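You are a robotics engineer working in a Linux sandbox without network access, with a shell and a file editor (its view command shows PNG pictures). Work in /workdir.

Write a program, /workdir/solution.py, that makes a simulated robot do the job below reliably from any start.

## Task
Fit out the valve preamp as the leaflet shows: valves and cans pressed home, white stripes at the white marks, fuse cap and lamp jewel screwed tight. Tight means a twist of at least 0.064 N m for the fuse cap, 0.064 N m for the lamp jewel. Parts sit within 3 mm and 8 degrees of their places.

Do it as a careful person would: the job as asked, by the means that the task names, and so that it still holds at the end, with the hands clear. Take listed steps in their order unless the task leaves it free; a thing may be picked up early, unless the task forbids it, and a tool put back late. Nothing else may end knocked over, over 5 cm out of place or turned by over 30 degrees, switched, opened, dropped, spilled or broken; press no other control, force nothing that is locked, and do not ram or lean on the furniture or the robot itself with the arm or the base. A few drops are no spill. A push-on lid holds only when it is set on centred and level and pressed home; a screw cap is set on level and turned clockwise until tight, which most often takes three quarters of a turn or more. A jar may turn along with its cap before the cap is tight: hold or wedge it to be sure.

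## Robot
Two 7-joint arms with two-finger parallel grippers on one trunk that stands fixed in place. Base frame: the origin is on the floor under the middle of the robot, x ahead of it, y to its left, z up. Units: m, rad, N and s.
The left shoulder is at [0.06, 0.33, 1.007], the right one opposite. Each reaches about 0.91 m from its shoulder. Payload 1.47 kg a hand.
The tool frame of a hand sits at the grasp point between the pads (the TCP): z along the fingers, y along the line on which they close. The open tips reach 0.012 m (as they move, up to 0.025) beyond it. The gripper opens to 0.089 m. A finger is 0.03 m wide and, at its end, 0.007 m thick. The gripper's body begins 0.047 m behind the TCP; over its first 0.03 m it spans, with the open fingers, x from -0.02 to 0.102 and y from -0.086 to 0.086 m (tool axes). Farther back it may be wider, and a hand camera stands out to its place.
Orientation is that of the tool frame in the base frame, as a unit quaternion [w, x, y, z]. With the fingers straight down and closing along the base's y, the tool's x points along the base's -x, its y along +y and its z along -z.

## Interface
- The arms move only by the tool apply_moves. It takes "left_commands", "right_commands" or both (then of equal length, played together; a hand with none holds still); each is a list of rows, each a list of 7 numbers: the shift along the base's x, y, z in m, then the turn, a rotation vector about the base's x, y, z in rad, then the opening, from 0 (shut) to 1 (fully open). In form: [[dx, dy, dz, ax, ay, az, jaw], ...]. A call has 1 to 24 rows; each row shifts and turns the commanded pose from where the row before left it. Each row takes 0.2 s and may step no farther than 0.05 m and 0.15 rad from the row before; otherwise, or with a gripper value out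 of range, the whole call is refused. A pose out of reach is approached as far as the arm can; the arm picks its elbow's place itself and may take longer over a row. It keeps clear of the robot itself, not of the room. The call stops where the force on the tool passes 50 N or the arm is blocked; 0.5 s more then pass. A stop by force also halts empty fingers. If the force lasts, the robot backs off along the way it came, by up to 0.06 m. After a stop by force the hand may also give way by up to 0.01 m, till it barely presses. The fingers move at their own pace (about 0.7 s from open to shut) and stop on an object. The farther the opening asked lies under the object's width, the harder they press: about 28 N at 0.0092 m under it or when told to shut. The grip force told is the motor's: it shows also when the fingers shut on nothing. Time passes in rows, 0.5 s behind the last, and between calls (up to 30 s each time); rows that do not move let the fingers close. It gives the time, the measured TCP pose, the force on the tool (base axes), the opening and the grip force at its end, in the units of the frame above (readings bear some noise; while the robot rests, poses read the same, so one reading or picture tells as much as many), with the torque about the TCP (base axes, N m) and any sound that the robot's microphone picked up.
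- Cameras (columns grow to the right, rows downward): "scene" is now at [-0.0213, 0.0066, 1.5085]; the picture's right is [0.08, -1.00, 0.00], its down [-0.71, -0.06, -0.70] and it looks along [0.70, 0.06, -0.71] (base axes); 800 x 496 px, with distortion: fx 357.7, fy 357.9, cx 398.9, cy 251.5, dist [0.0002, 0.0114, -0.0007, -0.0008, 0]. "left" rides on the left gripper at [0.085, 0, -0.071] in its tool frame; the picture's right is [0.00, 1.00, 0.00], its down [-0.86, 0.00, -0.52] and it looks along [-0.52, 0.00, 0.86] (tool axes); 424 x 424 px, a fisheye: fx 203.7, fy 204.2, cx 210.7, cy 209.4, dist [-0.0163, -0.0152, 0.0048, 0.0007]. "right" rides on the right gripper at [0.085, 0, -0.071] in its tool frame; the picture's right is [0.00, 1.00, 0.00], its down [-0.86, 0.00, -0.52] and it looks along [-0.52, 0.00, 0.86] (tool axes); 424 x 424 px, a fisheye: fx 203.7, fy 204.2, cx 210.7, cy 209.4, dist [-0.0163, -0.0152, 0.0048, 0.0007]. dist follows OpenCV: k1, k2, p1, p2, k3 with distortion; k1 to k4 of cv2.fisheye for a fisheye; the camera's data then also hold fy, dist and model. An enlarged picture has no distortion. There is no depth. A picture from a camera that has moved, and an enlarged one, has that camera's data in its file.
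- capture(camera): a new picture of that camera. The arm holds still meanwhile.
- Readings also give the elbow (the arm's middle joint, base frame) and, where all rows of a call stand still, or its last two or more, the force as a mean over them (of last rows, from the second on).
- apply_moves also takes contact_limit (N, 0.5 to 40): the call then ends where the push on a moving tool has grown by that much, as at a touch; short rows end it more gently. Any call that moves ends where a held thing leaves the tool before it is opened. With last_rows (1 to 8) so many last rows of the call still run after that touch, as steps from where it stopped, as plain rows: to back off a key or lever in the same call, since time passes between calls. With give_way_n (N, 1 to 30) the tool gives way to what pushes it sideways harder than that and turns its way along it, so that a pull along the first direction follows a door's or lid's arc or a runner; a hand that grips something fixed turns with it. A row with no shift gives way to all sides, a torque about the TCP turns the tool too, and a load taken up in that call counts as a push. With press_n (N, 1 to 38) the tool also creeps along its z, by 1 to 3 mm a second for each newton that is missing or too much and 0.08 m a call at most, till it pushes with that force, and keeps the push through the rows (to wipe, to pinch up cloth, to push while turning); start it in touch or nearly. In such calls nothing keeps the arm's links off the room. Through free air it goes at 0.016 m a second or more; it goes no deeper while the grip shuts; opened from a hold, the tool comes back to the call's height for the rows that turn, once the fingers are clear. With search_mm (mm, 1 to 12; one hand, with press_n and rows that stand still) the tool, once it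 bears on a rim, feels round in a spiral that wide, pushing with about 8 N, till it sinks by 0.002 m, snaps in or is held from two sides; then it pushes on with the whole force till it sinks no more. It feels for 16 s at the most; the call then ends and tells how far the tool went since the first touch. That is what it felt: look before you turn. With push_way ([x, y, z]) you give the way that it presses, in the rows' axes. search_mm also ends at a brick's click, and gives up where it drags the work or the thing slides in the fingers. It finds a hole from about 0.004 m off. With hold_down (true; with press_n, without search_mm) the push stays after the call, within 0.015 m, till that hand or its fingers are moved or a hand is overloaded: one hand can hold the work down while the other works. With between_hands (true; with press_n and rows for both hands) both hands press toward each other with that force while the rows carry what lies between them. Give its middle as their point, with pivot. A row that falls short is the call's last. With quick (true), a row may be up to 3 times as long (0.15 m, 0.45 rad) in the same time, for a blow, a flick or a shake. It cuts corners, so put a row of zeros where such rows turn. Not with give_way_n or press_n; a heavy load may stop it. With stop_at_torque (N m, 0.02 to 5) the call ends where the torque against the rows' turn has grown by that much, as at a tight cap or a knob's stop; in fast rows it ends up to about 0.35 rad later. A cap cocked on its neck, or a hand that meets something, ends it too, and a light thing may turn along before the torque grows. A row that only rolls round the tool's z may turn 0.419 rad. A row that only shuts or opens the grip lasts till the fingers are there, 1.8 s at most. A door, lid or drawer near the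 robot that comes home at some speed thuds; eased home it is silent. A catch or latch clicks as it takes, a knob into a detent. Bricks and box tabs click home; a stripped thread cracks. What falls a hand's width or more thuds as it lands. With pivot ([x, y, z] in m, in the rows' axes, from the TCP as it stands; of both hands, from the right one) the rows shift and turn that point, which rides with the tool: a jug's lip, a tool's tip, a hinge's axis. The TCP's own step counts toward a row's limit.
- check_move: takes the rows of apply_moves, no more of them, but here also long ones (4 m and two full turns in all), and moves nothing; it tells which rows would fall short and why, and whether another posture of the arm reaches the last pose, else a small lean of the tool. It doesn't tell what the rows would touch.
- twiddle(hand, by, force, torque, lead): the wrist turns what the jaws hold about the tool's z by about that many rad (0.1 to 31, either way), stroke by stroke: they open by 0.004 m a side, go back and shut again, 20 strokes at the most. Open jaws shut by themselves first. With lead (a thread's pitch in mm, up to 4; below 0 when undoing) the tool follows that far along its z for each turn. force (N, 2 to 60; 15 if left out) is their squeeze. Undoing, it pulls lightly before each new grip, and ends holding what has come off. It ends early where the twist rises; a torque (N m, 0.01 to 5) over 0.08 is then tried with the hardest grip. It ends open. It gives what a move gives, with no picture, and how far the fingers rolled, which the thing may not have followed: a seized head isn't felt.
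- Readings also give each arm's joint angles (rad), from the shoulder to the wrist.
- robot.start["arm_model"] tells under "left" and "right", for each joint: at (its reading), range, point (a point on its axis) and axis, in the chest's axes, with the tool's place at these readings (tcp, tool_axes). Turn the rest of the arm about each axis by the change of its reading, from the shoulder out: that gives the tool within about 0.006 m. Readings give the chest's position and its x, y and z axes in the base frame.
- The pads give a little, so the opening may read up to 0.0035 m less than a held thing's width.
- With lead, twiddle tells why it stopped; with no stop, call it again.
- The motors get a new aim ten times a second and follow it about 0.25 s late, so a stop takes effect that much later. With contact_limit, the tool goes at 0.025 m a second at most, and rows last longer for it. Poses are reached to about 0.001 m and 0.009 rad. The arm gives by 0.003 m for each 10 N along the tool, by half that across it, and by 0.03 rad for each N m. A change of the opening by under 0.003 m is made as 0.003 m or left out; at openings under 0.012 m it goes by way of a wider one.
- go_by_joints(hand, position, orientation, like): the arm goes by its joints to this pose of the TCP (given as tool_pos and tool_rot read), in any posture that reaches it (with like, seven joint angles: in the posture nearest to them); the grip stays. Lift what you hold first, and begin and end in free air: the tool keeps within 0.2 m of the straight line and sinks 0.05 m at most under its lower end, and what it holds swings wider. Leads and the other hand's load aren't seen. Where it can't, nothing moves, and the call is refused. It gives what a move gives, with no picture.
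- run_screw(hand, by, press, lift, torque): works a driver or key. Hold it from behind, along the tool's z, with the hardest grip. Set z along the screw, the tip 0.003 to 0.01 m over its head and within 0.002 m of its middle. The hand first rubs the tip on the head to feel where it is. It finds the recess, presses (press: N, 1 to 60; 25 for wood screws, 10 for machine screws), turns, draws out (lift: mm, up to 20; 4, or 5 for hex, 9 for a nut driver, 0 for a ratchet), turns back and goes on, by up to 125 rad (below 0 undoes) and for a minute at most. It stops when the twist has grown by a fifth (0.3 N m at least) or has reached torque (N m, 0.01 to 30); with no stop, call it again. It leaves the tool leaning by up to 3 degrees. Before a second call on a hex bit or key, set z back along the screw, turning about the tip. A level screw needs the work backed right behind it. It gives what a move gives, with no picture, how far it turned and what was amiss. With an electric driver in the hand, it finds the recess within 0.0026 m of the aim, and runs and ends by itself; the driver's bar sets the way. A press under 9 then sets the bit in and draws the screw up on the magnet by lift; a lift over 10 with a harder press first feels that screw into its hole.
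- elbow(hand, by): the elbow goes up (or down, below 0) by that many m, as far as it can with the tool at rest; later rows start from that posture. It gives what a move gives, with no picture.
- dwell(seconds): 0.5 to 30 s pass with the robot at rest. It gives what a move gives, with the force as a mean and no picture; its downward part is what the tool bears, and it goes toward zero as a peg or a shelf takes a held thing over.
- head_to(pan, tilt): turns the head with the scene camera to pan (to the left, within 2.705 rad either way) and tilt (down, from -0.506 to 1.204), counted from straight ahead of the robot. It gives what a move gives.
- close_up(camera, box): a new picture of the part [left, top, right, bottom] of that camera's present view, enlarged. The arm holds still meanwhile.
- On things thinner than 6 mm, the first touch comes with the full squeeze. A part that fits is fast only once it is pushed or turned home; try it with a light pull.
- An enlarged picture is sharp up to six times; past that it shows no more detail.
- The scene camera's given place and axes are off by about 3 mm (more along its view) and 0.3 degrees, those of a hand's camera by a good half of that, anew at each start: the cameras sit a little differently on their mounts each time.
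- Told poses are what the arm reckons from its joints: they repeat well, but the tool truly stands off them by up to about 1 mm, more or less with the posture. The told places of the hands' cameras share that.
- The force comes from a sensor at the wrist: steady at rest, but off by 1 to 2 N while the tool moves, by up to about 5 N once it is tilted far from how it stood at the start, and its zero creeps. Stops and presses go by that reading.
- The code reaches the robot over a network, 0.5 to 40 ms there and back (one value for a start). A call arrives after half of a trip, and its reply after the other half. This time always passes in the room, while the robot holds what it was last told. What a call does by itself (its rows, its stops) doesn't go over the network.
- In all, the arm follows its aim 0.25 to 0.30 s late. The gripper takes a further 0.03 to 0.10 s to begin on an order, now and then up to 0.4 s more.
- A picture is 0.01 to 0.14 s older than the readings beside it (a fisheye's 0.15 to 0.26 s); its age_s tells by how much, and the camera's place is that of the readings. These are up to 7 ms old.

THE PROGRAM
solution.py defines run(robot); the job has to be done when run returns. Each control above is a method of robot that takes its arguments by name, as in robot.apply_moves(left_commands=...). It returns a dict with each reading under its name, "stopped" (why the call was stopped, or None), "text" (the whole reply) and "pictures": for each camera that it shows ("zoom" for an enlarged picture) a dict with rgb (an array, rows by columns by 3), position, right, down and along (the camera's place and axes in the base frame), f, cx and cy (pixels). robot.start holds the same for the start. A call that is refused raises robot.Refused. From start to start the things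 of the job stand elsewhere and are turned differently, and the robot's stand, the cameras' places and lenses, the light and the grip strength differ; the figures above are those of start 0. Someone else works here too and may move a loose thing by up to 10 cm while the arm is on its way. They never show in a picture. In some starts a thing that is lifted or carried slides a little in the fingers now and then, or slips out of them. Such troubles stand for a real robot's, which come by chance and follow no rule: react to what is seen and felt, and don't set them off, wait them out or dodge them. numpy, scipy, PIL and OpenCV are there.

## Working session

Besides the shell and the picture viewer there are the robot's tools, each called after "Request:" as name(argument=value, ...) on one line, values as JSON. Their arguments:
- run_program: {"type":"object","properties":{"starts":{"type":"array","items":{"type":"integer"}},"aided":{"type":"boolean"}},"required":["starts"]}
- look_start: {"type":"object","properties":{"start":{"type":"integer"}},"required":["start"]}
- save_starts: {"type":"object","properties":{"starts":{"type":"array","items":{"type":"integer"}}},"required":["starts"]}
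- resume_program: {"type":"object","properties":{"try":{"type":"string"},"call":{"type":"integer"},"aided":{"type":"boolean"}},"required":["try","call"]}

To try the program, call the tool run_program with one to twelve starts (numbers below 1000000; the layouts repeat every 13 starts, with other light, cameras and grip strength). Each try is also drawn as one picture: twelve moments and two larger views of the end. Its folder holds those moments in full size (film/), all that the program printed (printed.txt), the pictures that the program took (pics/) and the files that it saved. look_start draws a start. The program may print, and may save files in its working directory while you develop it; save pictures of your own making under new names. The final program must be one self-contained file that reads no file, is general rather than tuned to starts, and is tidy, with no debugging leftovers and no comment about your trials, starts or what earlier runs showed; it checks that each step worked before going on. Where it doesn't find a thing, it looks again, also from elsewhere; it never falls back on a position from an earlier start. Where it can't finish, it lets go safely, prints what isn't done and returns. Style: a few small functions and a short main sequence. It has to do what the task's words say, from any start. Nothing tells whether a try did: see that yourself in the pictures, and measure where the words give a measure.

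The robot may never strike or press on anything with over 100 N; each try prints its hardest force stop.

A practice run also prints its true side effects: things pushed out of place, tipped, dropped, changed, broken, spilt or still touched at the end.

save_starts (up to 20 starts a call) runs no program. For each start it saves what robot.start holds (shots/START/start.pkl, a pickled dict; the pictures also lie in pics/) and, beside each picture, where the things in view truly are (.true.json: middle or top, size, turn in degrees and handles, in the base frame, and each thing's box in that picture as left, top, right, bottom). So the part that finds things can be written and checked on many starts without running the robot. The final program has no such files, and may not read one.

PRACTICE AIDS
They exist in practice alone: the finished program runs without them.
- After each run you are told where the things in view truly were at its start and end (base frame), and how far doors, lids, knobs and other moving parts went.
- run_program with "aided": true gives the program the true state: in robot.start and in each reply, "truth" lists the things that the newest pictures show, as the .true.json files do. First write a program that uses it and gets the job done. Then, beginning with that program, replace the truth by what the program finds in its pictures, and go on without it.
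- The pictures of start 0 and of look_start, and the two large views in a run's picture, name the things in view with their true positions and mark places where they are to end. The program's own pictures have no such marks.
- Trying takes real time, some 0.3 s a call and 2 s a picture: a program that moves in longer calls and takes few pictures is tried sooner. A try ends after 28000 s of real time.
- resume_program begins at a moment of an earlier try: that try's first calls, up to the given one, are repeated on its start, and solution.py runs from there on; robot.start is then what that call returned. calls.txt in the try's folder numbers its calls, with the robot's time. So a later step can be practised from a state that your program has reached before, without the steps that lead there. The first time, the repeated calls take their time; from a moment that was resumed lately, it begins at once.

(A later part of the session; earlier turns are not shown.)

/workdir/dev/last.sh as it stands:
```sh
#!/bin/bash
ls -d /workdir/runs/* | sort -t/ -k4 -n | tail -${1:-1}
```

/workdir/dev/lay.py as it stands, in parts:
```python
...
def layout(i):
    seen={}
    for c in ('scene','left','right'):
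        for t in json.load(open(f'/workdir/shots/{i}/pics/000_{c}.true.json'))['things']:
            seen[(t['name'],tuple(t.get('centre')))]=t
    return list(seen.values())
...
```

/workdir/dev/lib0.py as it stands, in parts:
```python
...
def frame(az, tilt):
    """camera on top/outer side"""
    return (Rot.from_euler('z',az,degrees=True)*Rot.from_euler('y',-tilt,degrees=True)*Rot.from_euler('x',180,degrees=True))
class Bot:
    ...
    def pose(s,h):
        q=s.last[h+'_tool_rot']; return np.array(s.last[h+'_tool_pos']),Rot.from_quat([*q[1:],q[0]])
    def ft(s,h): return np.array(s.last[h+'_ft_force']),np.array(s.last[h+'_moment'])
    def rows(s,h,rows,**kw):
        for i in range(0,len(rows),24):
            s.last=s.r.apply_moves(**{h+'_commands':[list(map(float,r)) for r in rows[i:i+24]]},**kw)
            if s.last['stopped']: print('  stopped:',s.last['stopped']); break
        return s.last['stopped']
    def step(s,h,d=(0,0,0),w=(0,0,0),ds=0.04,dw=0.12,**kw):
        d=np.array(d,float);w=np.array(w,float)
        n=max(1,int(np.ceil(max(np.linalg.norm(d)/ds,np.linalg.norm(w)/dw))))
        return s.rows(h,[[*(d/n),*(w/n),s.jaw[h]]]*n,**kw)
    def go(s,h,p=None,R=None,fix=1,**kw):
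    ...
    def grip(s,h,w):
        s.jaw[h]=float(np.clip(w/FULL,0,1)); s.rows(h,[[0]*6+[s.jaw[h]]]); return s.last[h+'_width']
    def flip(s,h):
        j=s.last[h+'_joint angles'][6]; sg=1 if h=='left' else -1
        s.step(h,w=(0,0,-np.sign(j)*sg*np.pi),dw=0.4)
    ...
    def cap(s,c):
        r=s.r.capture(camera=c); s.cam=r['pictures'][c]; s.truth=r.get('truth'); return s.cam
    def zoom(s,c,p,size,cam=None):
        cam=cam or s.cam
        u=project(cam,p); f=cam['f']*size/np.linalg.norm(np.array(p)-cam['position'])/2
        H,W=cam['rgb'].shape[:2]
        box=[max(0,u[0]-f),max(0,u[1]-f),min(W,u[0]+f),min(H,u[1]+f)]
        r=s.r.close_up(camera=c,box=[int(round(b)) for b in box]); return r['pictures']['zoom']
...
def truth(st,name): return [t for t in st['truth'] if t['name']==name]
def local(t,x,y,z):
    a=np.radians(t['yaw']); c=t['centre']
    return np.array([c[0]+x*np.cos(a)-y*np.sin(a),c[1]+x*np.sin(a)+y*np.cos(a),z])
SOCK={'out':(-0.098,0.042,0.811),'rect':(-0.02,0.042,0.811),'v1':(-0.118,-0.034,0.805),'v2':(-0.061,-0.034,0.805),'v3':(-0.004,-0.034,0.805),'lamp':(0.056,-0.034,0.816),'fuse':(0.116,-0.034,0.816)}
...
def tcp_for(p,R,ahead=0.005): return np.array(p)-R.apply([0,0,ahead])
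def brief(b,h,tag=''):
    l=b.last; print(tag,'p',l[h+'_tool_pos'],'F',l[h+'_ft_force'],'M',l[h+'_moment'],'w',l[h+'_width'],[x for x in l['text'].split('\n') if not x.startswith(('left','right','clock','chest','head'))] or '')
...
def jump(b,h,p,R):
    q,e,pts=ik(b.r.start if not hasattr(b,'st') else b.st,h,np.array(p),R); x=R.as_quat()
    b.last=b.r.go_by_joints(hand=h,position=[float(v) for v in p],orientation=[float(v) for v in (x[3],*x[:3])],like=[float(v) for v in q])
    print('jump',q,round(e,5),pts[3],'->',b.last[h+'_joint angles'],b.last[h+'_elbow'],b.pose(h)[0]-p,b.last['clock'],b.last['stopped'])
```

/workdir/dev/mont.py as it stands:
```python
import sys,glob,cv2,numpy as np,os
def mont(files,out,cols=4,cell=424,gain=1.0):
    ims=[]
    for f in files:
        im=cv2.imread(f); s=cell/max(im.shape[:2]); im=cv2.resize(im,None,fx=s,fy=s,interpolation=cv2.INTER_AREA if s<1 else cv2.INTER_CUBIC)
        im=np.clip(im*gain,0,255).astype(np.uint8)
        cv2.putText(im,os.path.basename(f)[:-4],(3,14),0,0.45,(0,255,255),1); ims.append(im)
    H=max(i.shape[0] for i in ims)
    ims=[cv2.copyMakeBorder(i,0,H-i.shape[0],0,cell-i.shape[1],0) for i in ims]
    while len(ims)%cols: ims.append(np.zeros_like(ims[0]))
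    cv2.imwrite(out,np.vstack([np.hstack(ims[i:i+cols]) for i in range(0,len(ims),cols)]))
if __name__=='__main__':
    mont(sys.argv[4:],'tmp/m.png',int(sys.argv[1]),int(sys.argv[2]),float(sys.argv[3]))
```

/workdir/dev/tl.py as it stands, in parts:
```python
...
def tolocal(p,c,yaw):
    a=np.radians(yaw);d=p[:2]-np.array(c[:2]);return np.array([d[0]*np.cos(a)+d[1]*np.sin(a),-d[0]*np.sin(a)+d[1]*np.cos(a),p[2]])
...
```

```bash
cd /workdir; d=$(dev/last.sh); grep -v '^  fix' $d/printed.txt | cut -c1-230 | head -30;  python3 dev/mont.py 4 424 1.3 $(ls $d/pics/*.png | tail -n +4 | grep -v scene)
```

```text
jump [ 0.0818  0.6993  0.0066  1.288  -0.0047  1.1544 -0.6618] 0.0 [0.2879 0.311  1.1975] -> [0.066, 0.7, 0.028, 1.288, -0.017, 1.154, -0.658] [0.288, 0.313, 1.197] [ 0.0002  0.     -0.0005] 5.5 None
at p [0.7055, 0.273, 0.8074] F [0.3, 0.3, -0.1] M [-0.04, 0.03, 0.0] w 0.0499 
grip p [0.7064, 0.2732, 0.8074] F [0.0, 0.0, -0.1] M [0.0, 0.02, -0.01] w 0.0291 
up p [0.7062, 0.2734, 0.8096] F [0.1, 0.0, -0.6] M [0.0, 0.03, 0.0] w 0.0291 
turn p [0.706, 0.2734, 0.809] F [0.0, 0.0, -0.6] M [-0.01, -0.01, 0.0] w 0.0291 
down p [0.7061, 0.2735, 0.8075] F [0.1, 0.3, 0.5] M [-0.04, 0.06, 0.0] w 0.0288 
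jump [ 0.3714  0.356  -0.2681  2.2478  0.0389 -0.1427  0.1122] 0.0 [0.2044 0.2887 1.264 ] -> [0.361, 0.356, -0.272, 2.248, -0.035, -0.147, 0.176] [0.205, 0.2903, 1.264] [0.0002 0.0006 0.0001] 17.7 None
grip p [0.7032, 0.2741, 0.8067] F [0.2, -0.1, -0.2] M [-0.01, -0.01, -0.02] w 0.0288 
[0.2639, 0.2841, 1.2189]
lift p [0.7027, 0.2742, 0.8114] F [0.2, 0.2, -0.2] M [-0.03, 0.01, -0.02] w 0.0288 
lift p [0.7028, 0.2745, 0.8159] F [0.1, -0.1, -0.3] M [0.01, -0.01, 0.0] w 0.0288 
jump [ 0.3339  1.0185  0.0076  0.9759  0.0049  0.4493 -0.0173] 0.0 [0.3215 0.2389 1.1161] -> [0.344, 1.019, -0.007, 0.972, 0.014, 0.454, -0.014] [0.321, 0.237, 1.116] [-0.0001 -0.0004  0.0004] 25.4 None
over p [0.8502, 0.051, 0.9062] F [0.2, 0.4, -0.3] M [-0.05, 0.02, -0.04] w 0.0288 
dn p [0.8507, 0.0515, 0.8744] F [-0.2, 0.0, -0.2] M [-0.02, -0.02, -0.01] w 0.0288 
dn p [0.8508, 0.0515, 0.8731] F [0.4, 0.0, -0.8] M [-0.03, 0.0, -0.03] w 0.0288 
dn p [0.8507, 0.0515, 0.8731] F [0.4, 0.3, -0.4] M [-0.05, 0.02, -0.05] w 0.0288 
dn p [0.8508, 0.0515, 0.8718] F [0.1, 0.1, -0.4] M [-0.02, -0.01, -0.03] w 0.0288 
dn p [0.8509, 0.0515, 0.8706] F [0.2, 0.1, -0.4] M [-0.03, 0.01, -0.03] w 0.0288 
dn p [0.8508, 0.0514, 0.8694] F [0.1, 0.0, -0.4] M [-0.01, 0.0, -0.01] w 0.0288 
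dn p [0.8507, 0.0516, 0.8686] F [-0.5, 0.4, 0.6] M [0.03, 0.07, -0.02] w 0.0288 
dn p [0.8506, 0.0518, 0.8684] F [-0.8, 0.6, 1.3] M [0.01, 0.04, -0.02] w 0.0288 
dn p [0.8505, 0.0517, 0.8682] F [-1.1, 1.6, 2.1] M [0.09, 0.02, 0.01] w 0.0288 
dn p [0.8501, 0.0521, 0.8677] F [-1.4, 1.6, 3.2] M [0.06, 0.09, -0.02] w 0.0288 
dn p [0.85, 0.052, 0.8677] F [-2.1, 2.4, 4.1] M [0.11, 0.07, 0.0] w 0.0288 
dn p [0.8499, 0.052, 0.8676] F [-2.3, 2.7, 5.1] M [0.11, 0.13, -0.01] w 0.0288 
dn p [0.8499, 0.052, 0.8676] F [-2.8, 3.0, 5.8] M [0.1, 0.12, -0.02] w 0.0288 
dn p [0.8496, 0.0521, 0.8672] F [-4.3, 3.4, 6.4] M [0.18, 0.3, -0.02] w 0.0288 
dn p [0.8497, 0.0521, 0.867] F [-5.3, 3.5, 7.2] M [0.17, 0.3, -0.02] w 0.0288 
dn p [0.8498, 0.0521, 0.8668] F [-5.8, 4.0, 8.2] M [0.16, 0.35, -0.04] w 0.0288 
dn p [0.8495, 0.0519, 0.8633] F [-4.5, 3.1, 5.9] M [0.17, 0.26, 0.0] w 0.0288 
```

View /workdir/tmp/m.png

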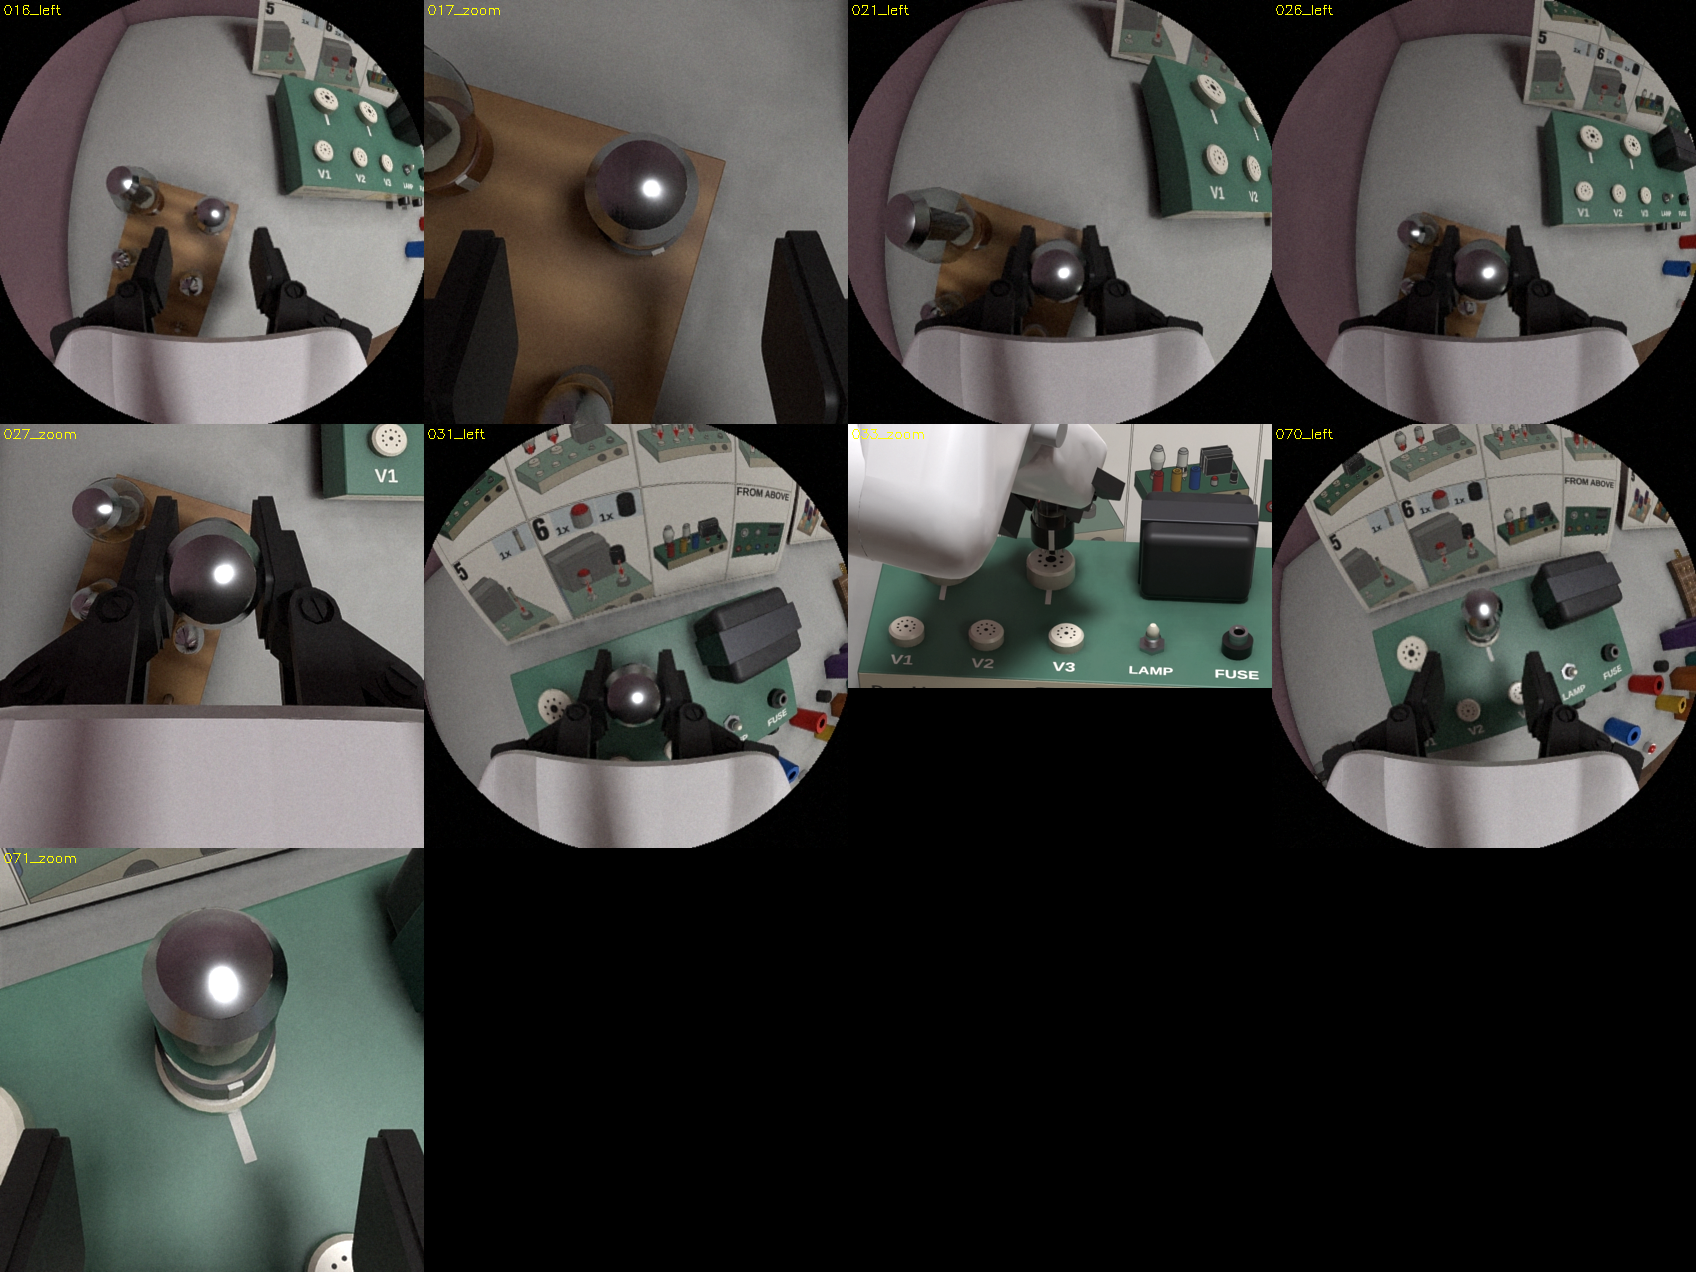

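```bash
cd /workdir; d=$(dev/last.sh); sed -n '18,34p' $d/calls.txt
```

```text
18 20.7 s capture
19 21.4 s apply_moves
20 22.2 s apply_moves
21 23.4 s apply_moves
22 23.4 s capture
23 23.4 s close_up
24 25.4 s go_by_joints
25 26.3 s apply_moves
26 27.1 s apply_moves
27 27.1 s capture
28 27.2 s capture
29 27.2 s close_up
30 28.0 s apply_moves
31 28.7 s apply_moves
32 29.5 s apply_moves
33 30.2 s apply_moves
34 31.0 s apply_moves
```

```bash
cd /workdir; cat >> dev/lib0.py <<'EOF'
def still(b,h,n=3,**kw): return b.rows(h,[[0]*6+[b.jaw[h]]]*n,**kw)
def tr(b,h,name):
    b.cap(h); print('   TRUE',[(t['centre'],t['yaw'],t['tilt'],t['foot_top_z']) for t in b.truth if name==t['name']])
EOF
cat > dev/e4.py <<'EOF'
def run(robot):
    b=Bot(robot); h='left'; b.jaw[h]=0
    brief(b,h,'start')
    b.step(h,(0,0,-0.02),ds=0.003,contact_limit=4); brief(b,h,'touch'); tr(b,h,'rectifier valve')
    still(b,h,3,press_n=12,push_way=[0,0,-1],search_mm=4); brief(b,h,'search'); print(b.last['text'][-400:]); tr(b,h,'rectifier valve')
    still(b,h,3); brief(b,h,'after')
    for f in (15,20,25,30,35):
        still(b,h,10,press_n=f,push_way=[0,0,-1]); brief(b,h,f'press{f}'); tr(b,h,'rectifier valve')
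    still(b,h,3); brief(b,h,'after')
    for i in range(8):
        b.step(h,(0,0,0.001)); brief(b,h,'pull')
    tr(b,h,'rectifier valve')
    b.grip(h,0.05); brief(b,h,'open');tr(b,h,'rectifier valve'); tr(b,h,'valve preamp')
EOF
cat dev/lib0.py dev/e4.py > solution.py
```

```text
(no output)
```

Request:
resume_program(try="runs/007_start1", call=26, aided=true)

```text
start 1: the program ran to its end; ended at 55 s after 28 calls; force stops 0; side effects: none; picture: runs/008_start1/film.png
truly, at the start (base frame, m): valve preamp middle [0.811, 0.031, 0.797], turned -91.0 degrees; output valve middle [0.728, 0.343, 0.799], turned -52.0 degrees; rectifier valve middle [0.707, 0.274, 0.789], turned -157.0 degrees; small valve middle [0.644, 0.293, 0.782], turned -107.0 degrees; small valve middle [0.664, 0.362, 0.782], turned -107.0 degrees; small valve middle [0.607, 0.379, 0.782], turned -107.0 degrees; shield can middle [0.693, -0.159, 0.772], turned -103.0 degrees; shield can middle [0.623, -0.22, 0.772], turned -111.0 degrees; shield can middle [0.648, -0.093, 0.772], turned -101.0 degrees; fuse cap middle [0.693, -0.229, 0.753], turned -115.0 degrees; lamp jewel middle [0.551, -0.168, 0.752], turned -108.0 degrees; door lever middle [0.339, 0.522, 1.021], turned to -0.0 degrees (shut 0.0, open 40.0); short block middle [0.567, -0.572, 0.755], turned -92.0 degrees; short block middle [0.569, -0.5, 0.755], turned -88.0 degrees; short block middle [0.566, -0.644, 0.755], turned -94.0 degrees; valve holder middle [0.658, 0.326, 0.75], turned -107.0 degrees
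truly, at the end (base frame, m): valve preamp middle [0.811, 0.031, 0.797], turned -91.0 degrees; output valve middle [0.727, 0.343, 0.799], turned -52.0 degrees; rectifier valve middle [0.855, 0.051, 0.841], turned -90.0 degrees; small valve middle [0.643, 0.293, 0.782], turned -107.0 degrees; small valve middle [0.664, 0.362, 0.782], turned -107.0 degrees; small valve middle [0.606, 0.379, 0.782], turned -107.0 degrees; shield can middle [0.693, -0.159, 0.772], turned -103.0 degrees; shield can middle [0.623, -0.22, 0.772], turned -111.0 degrees; shield can middle [0.648, -0.093, 0.772], turned -101.0 degrees; fuse cap middle [0.693, -0.229, 0.753], turned -115.0 degrees; lamp jewel middle [0.551, -0.168, 0.752], turned -108.0 degrees; preamp leaflet middle [1.029, -0.008, 0.873], turned -94.0 degrees; valve holder middle [0.657, 0.326, 0.75], turned -107.0 degrees; short block middle [0.567, -0.572, 0.755], turned -92.0 degrees; extra tall block middle [0.727, -0.278, 0.792], turned -94.0 degrees; short block middle [0.569, -0.5, 0.755], turned -88.0 degrees
truly, parts that move: door lever turns from 0 (shut) to 40 (open) degrees: -0 at the start, -0 to -0 on the way, -0 at the end
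, [0.0, 0.0, 1.0]]
head pan, tilt: [0.047, 0.801]
stopped in row 3 (left hand): it sank and bears again, or is held from two sides; the commanded pose is now the measured one
   TRUE [([0.853, 0.052, 0.846], -90.0, 1, [0.802, 0.889])]
after p [0.8495, 0.0524, 0.8633] F [0.5, 0.2, 0.3] M [-0.03, 0.01, 0.0] w 0.0288 
press15 p [0.8495, 0.0525, 0.8623] F [-8.3, 3.1, 14.3] M [0.15, 0.39, 0.01] w 0.0288 
   TRUE [([0.853, 0.052, 0.845], -90.0, 1, [0.801, 0.888])]
press20 p [0.8511, 0.0519, 0.861] F [-9.8, 4.3, 19.8] M [0.14, 0.44, -0.02] w 0.0288 
   TRUE [([0.855, 0.051, 0.844], -90.0, 4, [0.799, 0.888])]
press25 p [0.851, 0.0519, 0.8584] F [-10.9, 3.9, 23.5] M [0.1, 0.35, -0.03] w 0.0288 ['heard: snap']
   TRUE [([0.855, 0.051, 0.841], -90.0, 5, [0.796, 0.886])]
press30 p [0.851, 0.0519, 0.8583] F [-16.2, 5.8, 29.8] M [0.13, 0.43, 0.01] w 0.0288 
   TRUE [([0.855, 0.051, 0.841], -90.0, 5, [0.796, 0.886])]
  stopped: stopped in row 10 (left hand): the arm was blocked; the commanded pose is now the measured one
press35 p [0.8512, 0.0519, 0.858] F [-4.8, 1.5, 3.0] M [-0.05, -0.02, -0.02] w 0.0288 ['stops so far: 1', 'stopped in row 10 (left hand): the arm was blocked; the commanded pose is now the measured one']
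   TRUE [([0.855, 0.051, 0.841], -90.0, 5, [0.796, 0.886])]
after p [0.8513, 0.0519, 0.858] F [-4.4, 1.4, 2.7] M [-0.05, 0.0, -0.03] w 0.0288 ['stops so far: 1']
pull p [0.8513, 0.0519, 0.858] F [-3.5, 0.8, 1.4] M [-0.02, -0.05, 0.0] w 0.0288 ['stops so far: 1']
pull p [0.8513, 0.0519, 0.858] F [-2.8, 0.7, 0.7] M [-0.04, -0.07, -0.01] w 0.0288 ['stops so far: 1']
pull p [0.8513, 0.0519, 0.858] F [-2.2, 0.5, -0.7] M [-0.06, -0.09, -0.03] w 0.0288 ['stops so far: 1']
pull p [0.8513, 0.0519, 0.858] F [-2.1, 0.2, -2.2] M [-0.07, -0.12, -0.01] w 0.0288 ['stops so far: 1']
pull p [0.8514, 0.0519, 0.858] F [-2.6, 0.1, -5.2] M [-0.09, -0.11, -0.02] w 0.0288 ['stops so far: 1']
pull p [0.8515, 0.0519, 0.8581] F [-2.4, 0.0, -6.8] M [-0.07, -0.04, -0.03] w 0.0288 ['stops so far: 1']
pull p [0.8515, 0.0519, 0.8581] F [-2.4, 0.0, -7.2] M [-0.08, -0.02, -0.04] w 0.0288 ['stops so far: 1']
pull p [0.8516, 0.0521, 0.8579] F [-2.6, -0.2, -9.4] M [-0.07, -0.02, -0.01] w 0.0288 ['stops so far: 1']
   TRUE [([0.855, 0.051, 0.841], -90.0, 6, [0.796, 0.886])]
open p [0.8517, 0.0521, 0.8583] F [0.0, 0.3, 0.1] M [-0.03, 0.0, -0.04] w 0.0505 ['stops so far: 1']
   TRUE [([0.855, 0.051, 0.841], -90.0, 5, [0.797, 0.886])]
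   TRUE [([0.811, 0.031, 0.797], -91.0, 0, [0.74, 0.854])]
```

```bash
cd /workdir; d=$(dev/last.sh); grep -v '^  fix' $d/printed.txt | cut -c1-330 | head -28
```

```text
start p [0.8502, 0.0507, 0.8763] F [0.2, -0.6, -0.4] M [0.04, 0.03, 0.0] w 0.0288 
  stopped: stopped in row 5 (left hand): the force on the tool changed by as much as was asked; the commanded pose now lies on the row's line, as far along as the tool got
touch p [0.8505, 0.0515, 0.8684] F [-0.3, 0.5, 0.1] M [0.01, 0.03, -0.03] w 0.0288 ["stopped in row 5 (left hand): the force on the tool changed by as much as was asked; the commanded pose now lies on the row's line, as far along as the tool got"]
   TRUE [([0.854, 0.051, 0.851], -90.0, 0, [0.807, 0.894])]
  stopped: stopped in row 3 (left hand): it sank and bears again, or is held from two sides; the commanded pose is now the measured one
search p [0.8495, 0.0524, 0.8633] F [1.0, 0.0, 0.5] M [0.01, 0.01, -0.02] w 0.0288 ['the left tool went since the first touch: [-0.0012, 0.0007, -0.005]', 'stopped in row 3 (left hand): it sank and bears again, or is held from two sides; the commanded pose is now the measured one']
.2979, 1.3029]
left joints allow a turn about the tool's z of: [3.491, -3.491]
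the left tool went since the first touch: [-0.0012, 0.0007, -0.005]
chest position: [0.0, 0.0, 1.007]
chest axes: [[1.0, 0.0, 0.0], [0.0, 1.0, 0.0], [0.0, 0.0, 1.0]]
head pan, tilt: [0.047, 0.801]
stopped in row 3 (left hand): it sank and bears again, or is held from two sides; the commanded pose is now the measured one
   TRUE [([0.853, 0.052, 0.846], -90.0, 1, [0.802, 0.889])]
after p [0.8495, 0.0524, 0.8633] F [0.5, 0.2, 0.3] M [-0.03, 0.01, 0.0] w 0.0288 
press15 p [0.8495, 0.0525, 0.8623] F [-8.3, 3.1, 14.3] M [0.15, 0.39, 0.01] w 0.0288 
   TRUE [([0.853, 0.052, 0.845], -90.0, 1, [0.801, 0.888])]
press20 p [0.8511, 0.0519, 0.861] F [-9.8, 4.3, 19.8] M [0.14, 0.44, -0.02] w 0.0288 
   TRUE [([0.855, 0.051, 0.844], -90.0, 4, [0.799, 0.888])]
press25 p [0.851, 0.0519, 0.8584] F [-10.9, 3.9, 23.5] M [0.1, 0.35, -0.03] w 0.0288 ['heard: snap']
   TRUE [([0.855, 0.051, 0.841], -90.0, 5, [0.796, 0.886])]
press30 p [0.851, 0.0519, 0.8583] F [-16.2, 5.8, 29.8] M [0.13, 0.43, 0.01] w 0.0288 
   TRUE [([0.855, 0.051, 0.841], -90.0, 5, [0.796, 0.886])]
  stopped: stopped in row 10 (left hand): the arm was blocked; the commanded pose is now the measured one
press35 p [0.8512, 0.0519, 0.858] F [-4.8, 1.5, 3.0] M [-0.05, -0.02, -0.02] w 0.0288 ['stops so far: 1', 'stopped in row 10 (left hand): the arm was blocked; the commanded pose is now the measured one']
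   TRUE [([0.855, 0.051, 0.841], -90.0, 5, [0.796, 0.886])]
after p [0.8513, 0.0519, 0.858] F [-4.4, 1.4, 2.7] M [-0.05, 0.0, -0.03] w 0.0288 ['stops so far: 1']
pull p [0.8513, 0.0519, 0.858] F [-3.5, 0.8, 1.4] M [-0.02, -0.05, 0.0] w 0.0288 ['stops so far: 1']
```

```bash
cd /workdir; python3 - <<'EOF'
import sys; sys.path.insert(0,'dev')
from tl import *; from lay import *
import collections
D=collections.defaultdict(list)
for i in range(13):
    L=layout(i); H=[t for t in L if t['name']=='valve holder']
    if not H: continue
    H=H[0]
    for t in L:
        if 'valve' in t['name'].split()[-1:]:
            l=tolocal(np.array(t['centre']),H['centre'],H['yaw']); D[(t['name'],round(l[0]/0.036),round(l[1]/0.06))].append(l)
for k,v in D.items(): print(k,np.mean(v,0),np.std(v,0))
EOF
cat >> dev/lib0.py <<'EOF'
def press(b,h,F0,fmax,zgoal,verbose=True):
    ff=np.zeros(2)
    for i in range(40):
        F=b.ft(h)[0]-F0
        if F[2]>fmax or 'heard' in b.last['text']: break
        dz=0.002 if F[2]<4 else 0.003
        lat=np.clip(F[:2]*0.00025,-0.0015,0.0015)
        if F[2]>3: ff=ff+0.35*lat
        b.step(h,(*(lat+ff),-dz))
        if verbose: brief(b,h,f'  pr {ff*1000} {(b.pose(h)[0][2]-zgoal)*1000:.1f}')
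def relax(b,h,F0):
    for i in range(12):
        F=b.ft(h)[0]-F0
        if np.linalg.norm(F)<2.5: break
        b.step(h,np.clip(F*[0.0002,0.0002,0.0005],-0.008,0.008))
    brief(b,h,f'relaxed {i}')
def fetch(b,h,p,R,w,lift=0.10):
    b.grip(h,w+0.02); jump(b,h,tcp_for(p,R)+[0,0,0.08],R); b.go(h,tcp_for(p,R),R); b.grip(h,0); brief(b,h,'grip'); g=b.pose(h)[0]
    b.step(h,(0,0,0.02),ds=0.01); b.step(h,(0,0,lift-0.02)); return g
def leave(b,h,w):
    R=b.pose(h)[1]; b.grip(h,w+0.014); b.step(h,R.apply([0,0,-0.03])+[0,0,0.06])
EOF
cat > dev/e5.py <<'EOF'
def run(robot):
    b=Bot(robot); st=robot.start
    amp=truth(st,'valve preamp')[0]; hold=truth(st,'valve holder')[0]
    amp['centre'][1]+=0.001
    h='left'
    b.flip(h)
    for name,key,zg,w in (('rectifier valve','rect',0.803,0.03),('output valve','out',0.812,0.044)):
        t=truth(st,name)[0]; p=np.array([*t['centre'][:2],zg])
        need=amp['yaw']-t['yaw']; azp=-18; azk=0; pre=need-(azp-azk)
        R=frame(-pre/2,0); b.grip(h,w+0.02)
        jump(b,h,p+[0,0,0.09],R); b.go(h,tcp_for(p,R),R); b.grip(h,0); brief(b,h,'grip')
        b.step(h,(0,0,0.002)); b.step(h,w=(0,0,np.radians(pre))); b.step(h,(0,0,-0.002)); brief(b,h,'down')
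        b.grip(h,w+0.02); b.step(h,(0,0,0.09)); tr(b,h,name)
        fetch(b,h,p,frame(azk,40),w); tr(b,h,name)
        s=local(amp,*SOCK[key]); R=frame(azp,40); q=tcp_for(s+[0,0,zg-0.746],R)
        jump(b,h,q+[0,0,0.04],R); b.go(h,q+[0,0,0.003],R); still(b,h); F0=b.ft(h)[0]; tr(b,h,name)
        press(b,h,F0,32,q[2]-0.014); relax(b,h,F0); leave(b,h,w); tr(b,h,name)
    sm=truth(st,'small valve')
    for t,key,err in zip(sm,('v3','v2','v1'),(0,30,-20)):
        p=np.array([*t['centre'][:2],0.79]); azp=-18; azk=azp-(amp['yaw']-t['yaw'])+err+20
        fetch(b,h,p,frame(azk,30),0.021); tr(b,h,'small valve')
        s=local(amp,*SOCK[key]); R=frame(azp+20,30); q=tcp_for(s+[0,0,0.79-0.753],R)
        jump(b,h,q+[0,0,0.06],R); b.go(h,q+[0,0,0.003],R); still(b,h); F0=b.ft(h)[0]
        press(b,h,F0,28,q[2]-0.007); relax(b,h,F0); leave(b,h,0.021); tr(b,h,'small valve')
    jump(b,h,[0.35,0.28,1.1],frame(0,0))
    b.cap('scene'); b.zoom('scene',amp['centre'],0.3)
EOF
cat dev/lib0.py dev/e5.py > solution.py
```

```text
('output valve', -1, 1) [-0.0362  0.0618  0.799 ] [0.0004 0.0005 0.    ]
('rectifier valve', 1, 1) [0.0357 0.062  0.789 ] [0.0006 0.0004 0.    ]
('small valve', 1, 0) [ 0.0357 -0.0038  0.782 ] [0.0003 0.0004 0.    ]
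('small valve', -1, 0) [-0.0361 -0.0042  0.782 ] [0.0004 0.0005 0.    ]
('small valve', -1, -1) [-0.0359 -0.0641  0.782 ] [0.0005 0.0005 0.    ]
```

Request:
run_program(starts=[1], aided=true)

```text
start 1: the program ran to its end; ended at 196 s after 208 calls; force stops 0; side effects: none; picture: runs/009_start1/film.png
truly, at the start (base frame, m): valve preamp middle [0.811, 0.031, 0.797], turned -91.0 degrees; output valve middle [0.728, 0.343, 0.799], turned -52.0 degrees; rectifier valve middle [0.707, 0.274, 0.789], turned -157.0 degrees; small valve middle [0.644, 0.293, 0.782], turned -107.0 degrees; small valve middle [0.664, 0.362, 0.782], turned -107.0 degrees; small valve middle [0.607, 0.379, 0.782], turned -107.0 degrees; shield can middle [0.693, -0.159, 0.772], turned -103.0 degrees; shield can middle [0.623, -0.22, 0.772], turned -111.0 degrees; shield can middle [0.648, -0.093, 0.772], turned -101.0 degrees; fuse cap middle [0.693, -0.229, 0.753], turned -115.0 degrees; lamp jewel middle [0.551, -0.168, 0.752], turned -108.0 degrees; door lever middle [0.339, 0.522, 1.021], turned to -0.0 degrees (shut 0.0, open 40.0); short block middle [0.567, -0.572, 0.755], turned -92.0 degrees; short block middle [0.569, -0.5, 0.755], turned -88.0 degrees; short block middle [0.566, -0.644, 0.755], turned -94.0 degrees; valve holder middle [0.658, 0.326, 0.75], turned -107.0 degrees
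truly, at the end (base frame, m): valve preamp middle [0.811, 0.031, 0.797], turned -91.0 degrees; output valve middle [0.852, 0.13, 0.85], turned -90.0 degrees; rectifier valve middle [0.852, 0.052, 0.84], turned -90.0 degrees; small valve middle [0.777, 0.037, 0.827], turned -91.0 degrees; small valve middle [0.778, 0.094, 0.827], turned -121.0 degrees; small valve middle [0.606, 0.379, 0.782], turned -107.0 degrees; shield can middle [0.693, -0.159, 0.772], turned -103.0 degrees; shield can middle [0.623, -0.22, 0.772], turned -111.0 degrees; shield can middle [0.648, -0.093, 0.772], turned -101.0 degrees; fuse cap middle [0.693, -0.229, 0.753], turned -115.0 degrees; lamp jewel middle [0.551, -0.168, 0.752], turned -108.0 degrees; door lever middle [0.339, 0.522, 1.021], turned to -0.0 degrees (shut 0.0, open 40.0); short block middle [0.567, -0.572, 0.755], turned -92.0 degrees; short block middle [0.569, -0.5, 0.755], turned -88.0 degrees; short block middle [0.566, -0.644, 0.755], turned -94.0 degrees; tall block middle [0.567, -0.718, 0.78], turned -92.0 degrees
truly, parts that move: door lever turns from 0 (shut) to 40 (open) degrees: -0 at the start, -0 to -0 on the way, -0 at the end
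far: 3']
  pr [0. 0.] -0.7 p [0.7764, 0.1508, 0.8386] F [0.5, 0.2, 0.1] M [-0.02, 0.05, -0.02] w 0.0 ['stops so far: 3']
  pr [0. 0.] -2.5 p [0.7767, 0.1502, 0.8368] F [0.4, 0.4, 0.3] M [-0.04, 0.06, -0.03] w 0.0 ['stops so far: 3']
  pr [0. 0.] -5.3 p [0.7768, 0.1503, 0.834] F [0.3, 0.3, 0.1] M [-0.03, 0.03, -0.03] w 0.0 ['stops so far: 3']
  pr [0. 0.] -5.8 p [0.7768, 0.1503, 0.8335] F [0.2, 0.3, 0.3] M [-0.03, 0.03, -0.02] w 0.0 ['stops so far: 3']
  pr [0. 0.] -7.9 p [0.7769, 0.1506, 0.8314] F [0.2, 0.2, 0.0] M [-0.01, 0.0, -0.02] w 0.0 ['stops so far: 3']
  pr [0. 0.] -8.8 p [0.7774, 0.1508, 0.8305] F [0.4, 2.2, 2.2] M [0.01, 0.02, -0.03] w 0.0 ['stops so far: 3']
  pr [0. 0.] -8.9 p [0.7774, 0.1509, 0.8304] F [1.7, 1.9, 3.7] M [-0.03, 0.02, -0.04] w 0.0 ['stops so far: 3']
  pr [0.1225 0.1137] -9.9 p [0.7782, 0.1508, 0.8294] F [1.6, 2.1, 3.7] M [0.05, 0.08, -0.02] w 0.0 ['stops so far: 3']
  pr [0.2362 0.245 ] -10.2 p [0.7782, 0.1508, 0.8291] F [-3.7, 2.8, 8.0] M [0.01, 0.07, -0.04] w 0.0 ['stops so far: 3']
  pr [-0.1138  0.4375] -10.3 p [0.7781, 0.1509, 0.829] F [-2.7, 1.3, 10.0] M [0.0, 0.02, -0.04] w 0.0 ['stops so far: 3']
  pr [-0.3762  0.4987] -10.3 p [0.778, 0.1508, 0.829] F [-1.9, 1.7, 12.7] M [-0.04, 0.05, 0.01] w 0.0 ['stops so far: 3']
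  pr [-0.5687  0.595 ] -10.3 p [0.7779, 0.1508, 0.829] F [-1.5, 0.9, 15.4] M [0.0, 0.04, -0.03] w 0.0 ['stops so far: 3']
  pr [-0.7262  0.6212] -10.4 p [0.7777, 0.1508, 0.8289] F [-1.1, 0.5, 17.5] M [-0.02, -0.04, -0.05] w 0.0 ['stops so far: 3']
  pr [-0.8487  0.6125] -10.5 p [0.7776, 0.1507, 0.8288] F [-0.8, 0.0, 19.9] M [-0.04, -0.05, -0.06] w 0.0 ['stops so far: 3']
  pr [-0.945  0.56 ] -10.6 p [0.7775, 0.1507, 0.8287] F [-0.3, 0.2, 22.8] M [-0.02, -0.05, -0.05] w 0.0 ['stops so far: 3']
  pr [-0.9975  0.525 ] -10.7 p [0.7773, 0.1508, 0.8286] F [0.6, -0.3, 25.4] M [-0.04, -0.08, -0.06] w 0.0 ['stops so far: 3']
  pr [-0.9712  0.4462] -10.8 p [0.7771, 0.1508, 0.8285] F [0.2, 0.1, 28.1] M [0.0, -0.11, -0.05] w 0.0 ['stops so far: 3']
relaxed 10 p [0.7774, 0.1505, 0.8285] F [1.4, -1.5, 0.5] M [-0.11, -0.1, -0.09] w 0.0 ['stops so far: 3']
   TRUE [([0.777, 0.037, 0.827], -91.0, 0, [0.798, 0.856]), ([0.778, 0.094, 0.827], -121.0, 2, [0.798, 0.856]), ([0.606, 0.379, 0.782], -107.0, 0, [0.753, 0.811])]
jump [ 0.1617 -0.614   0.006   2.2064  0.0035  1.5493  0.1666] 0.0 [-0.0643  0.35    1.2767] -> [0.169, -0.621, 0.002, 2.213, 0.002, 1.543, 0.169] [-0.0661, 0.3511, 1.276] [-0.0006 -0.0005  0.0001] 195.5 None
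```

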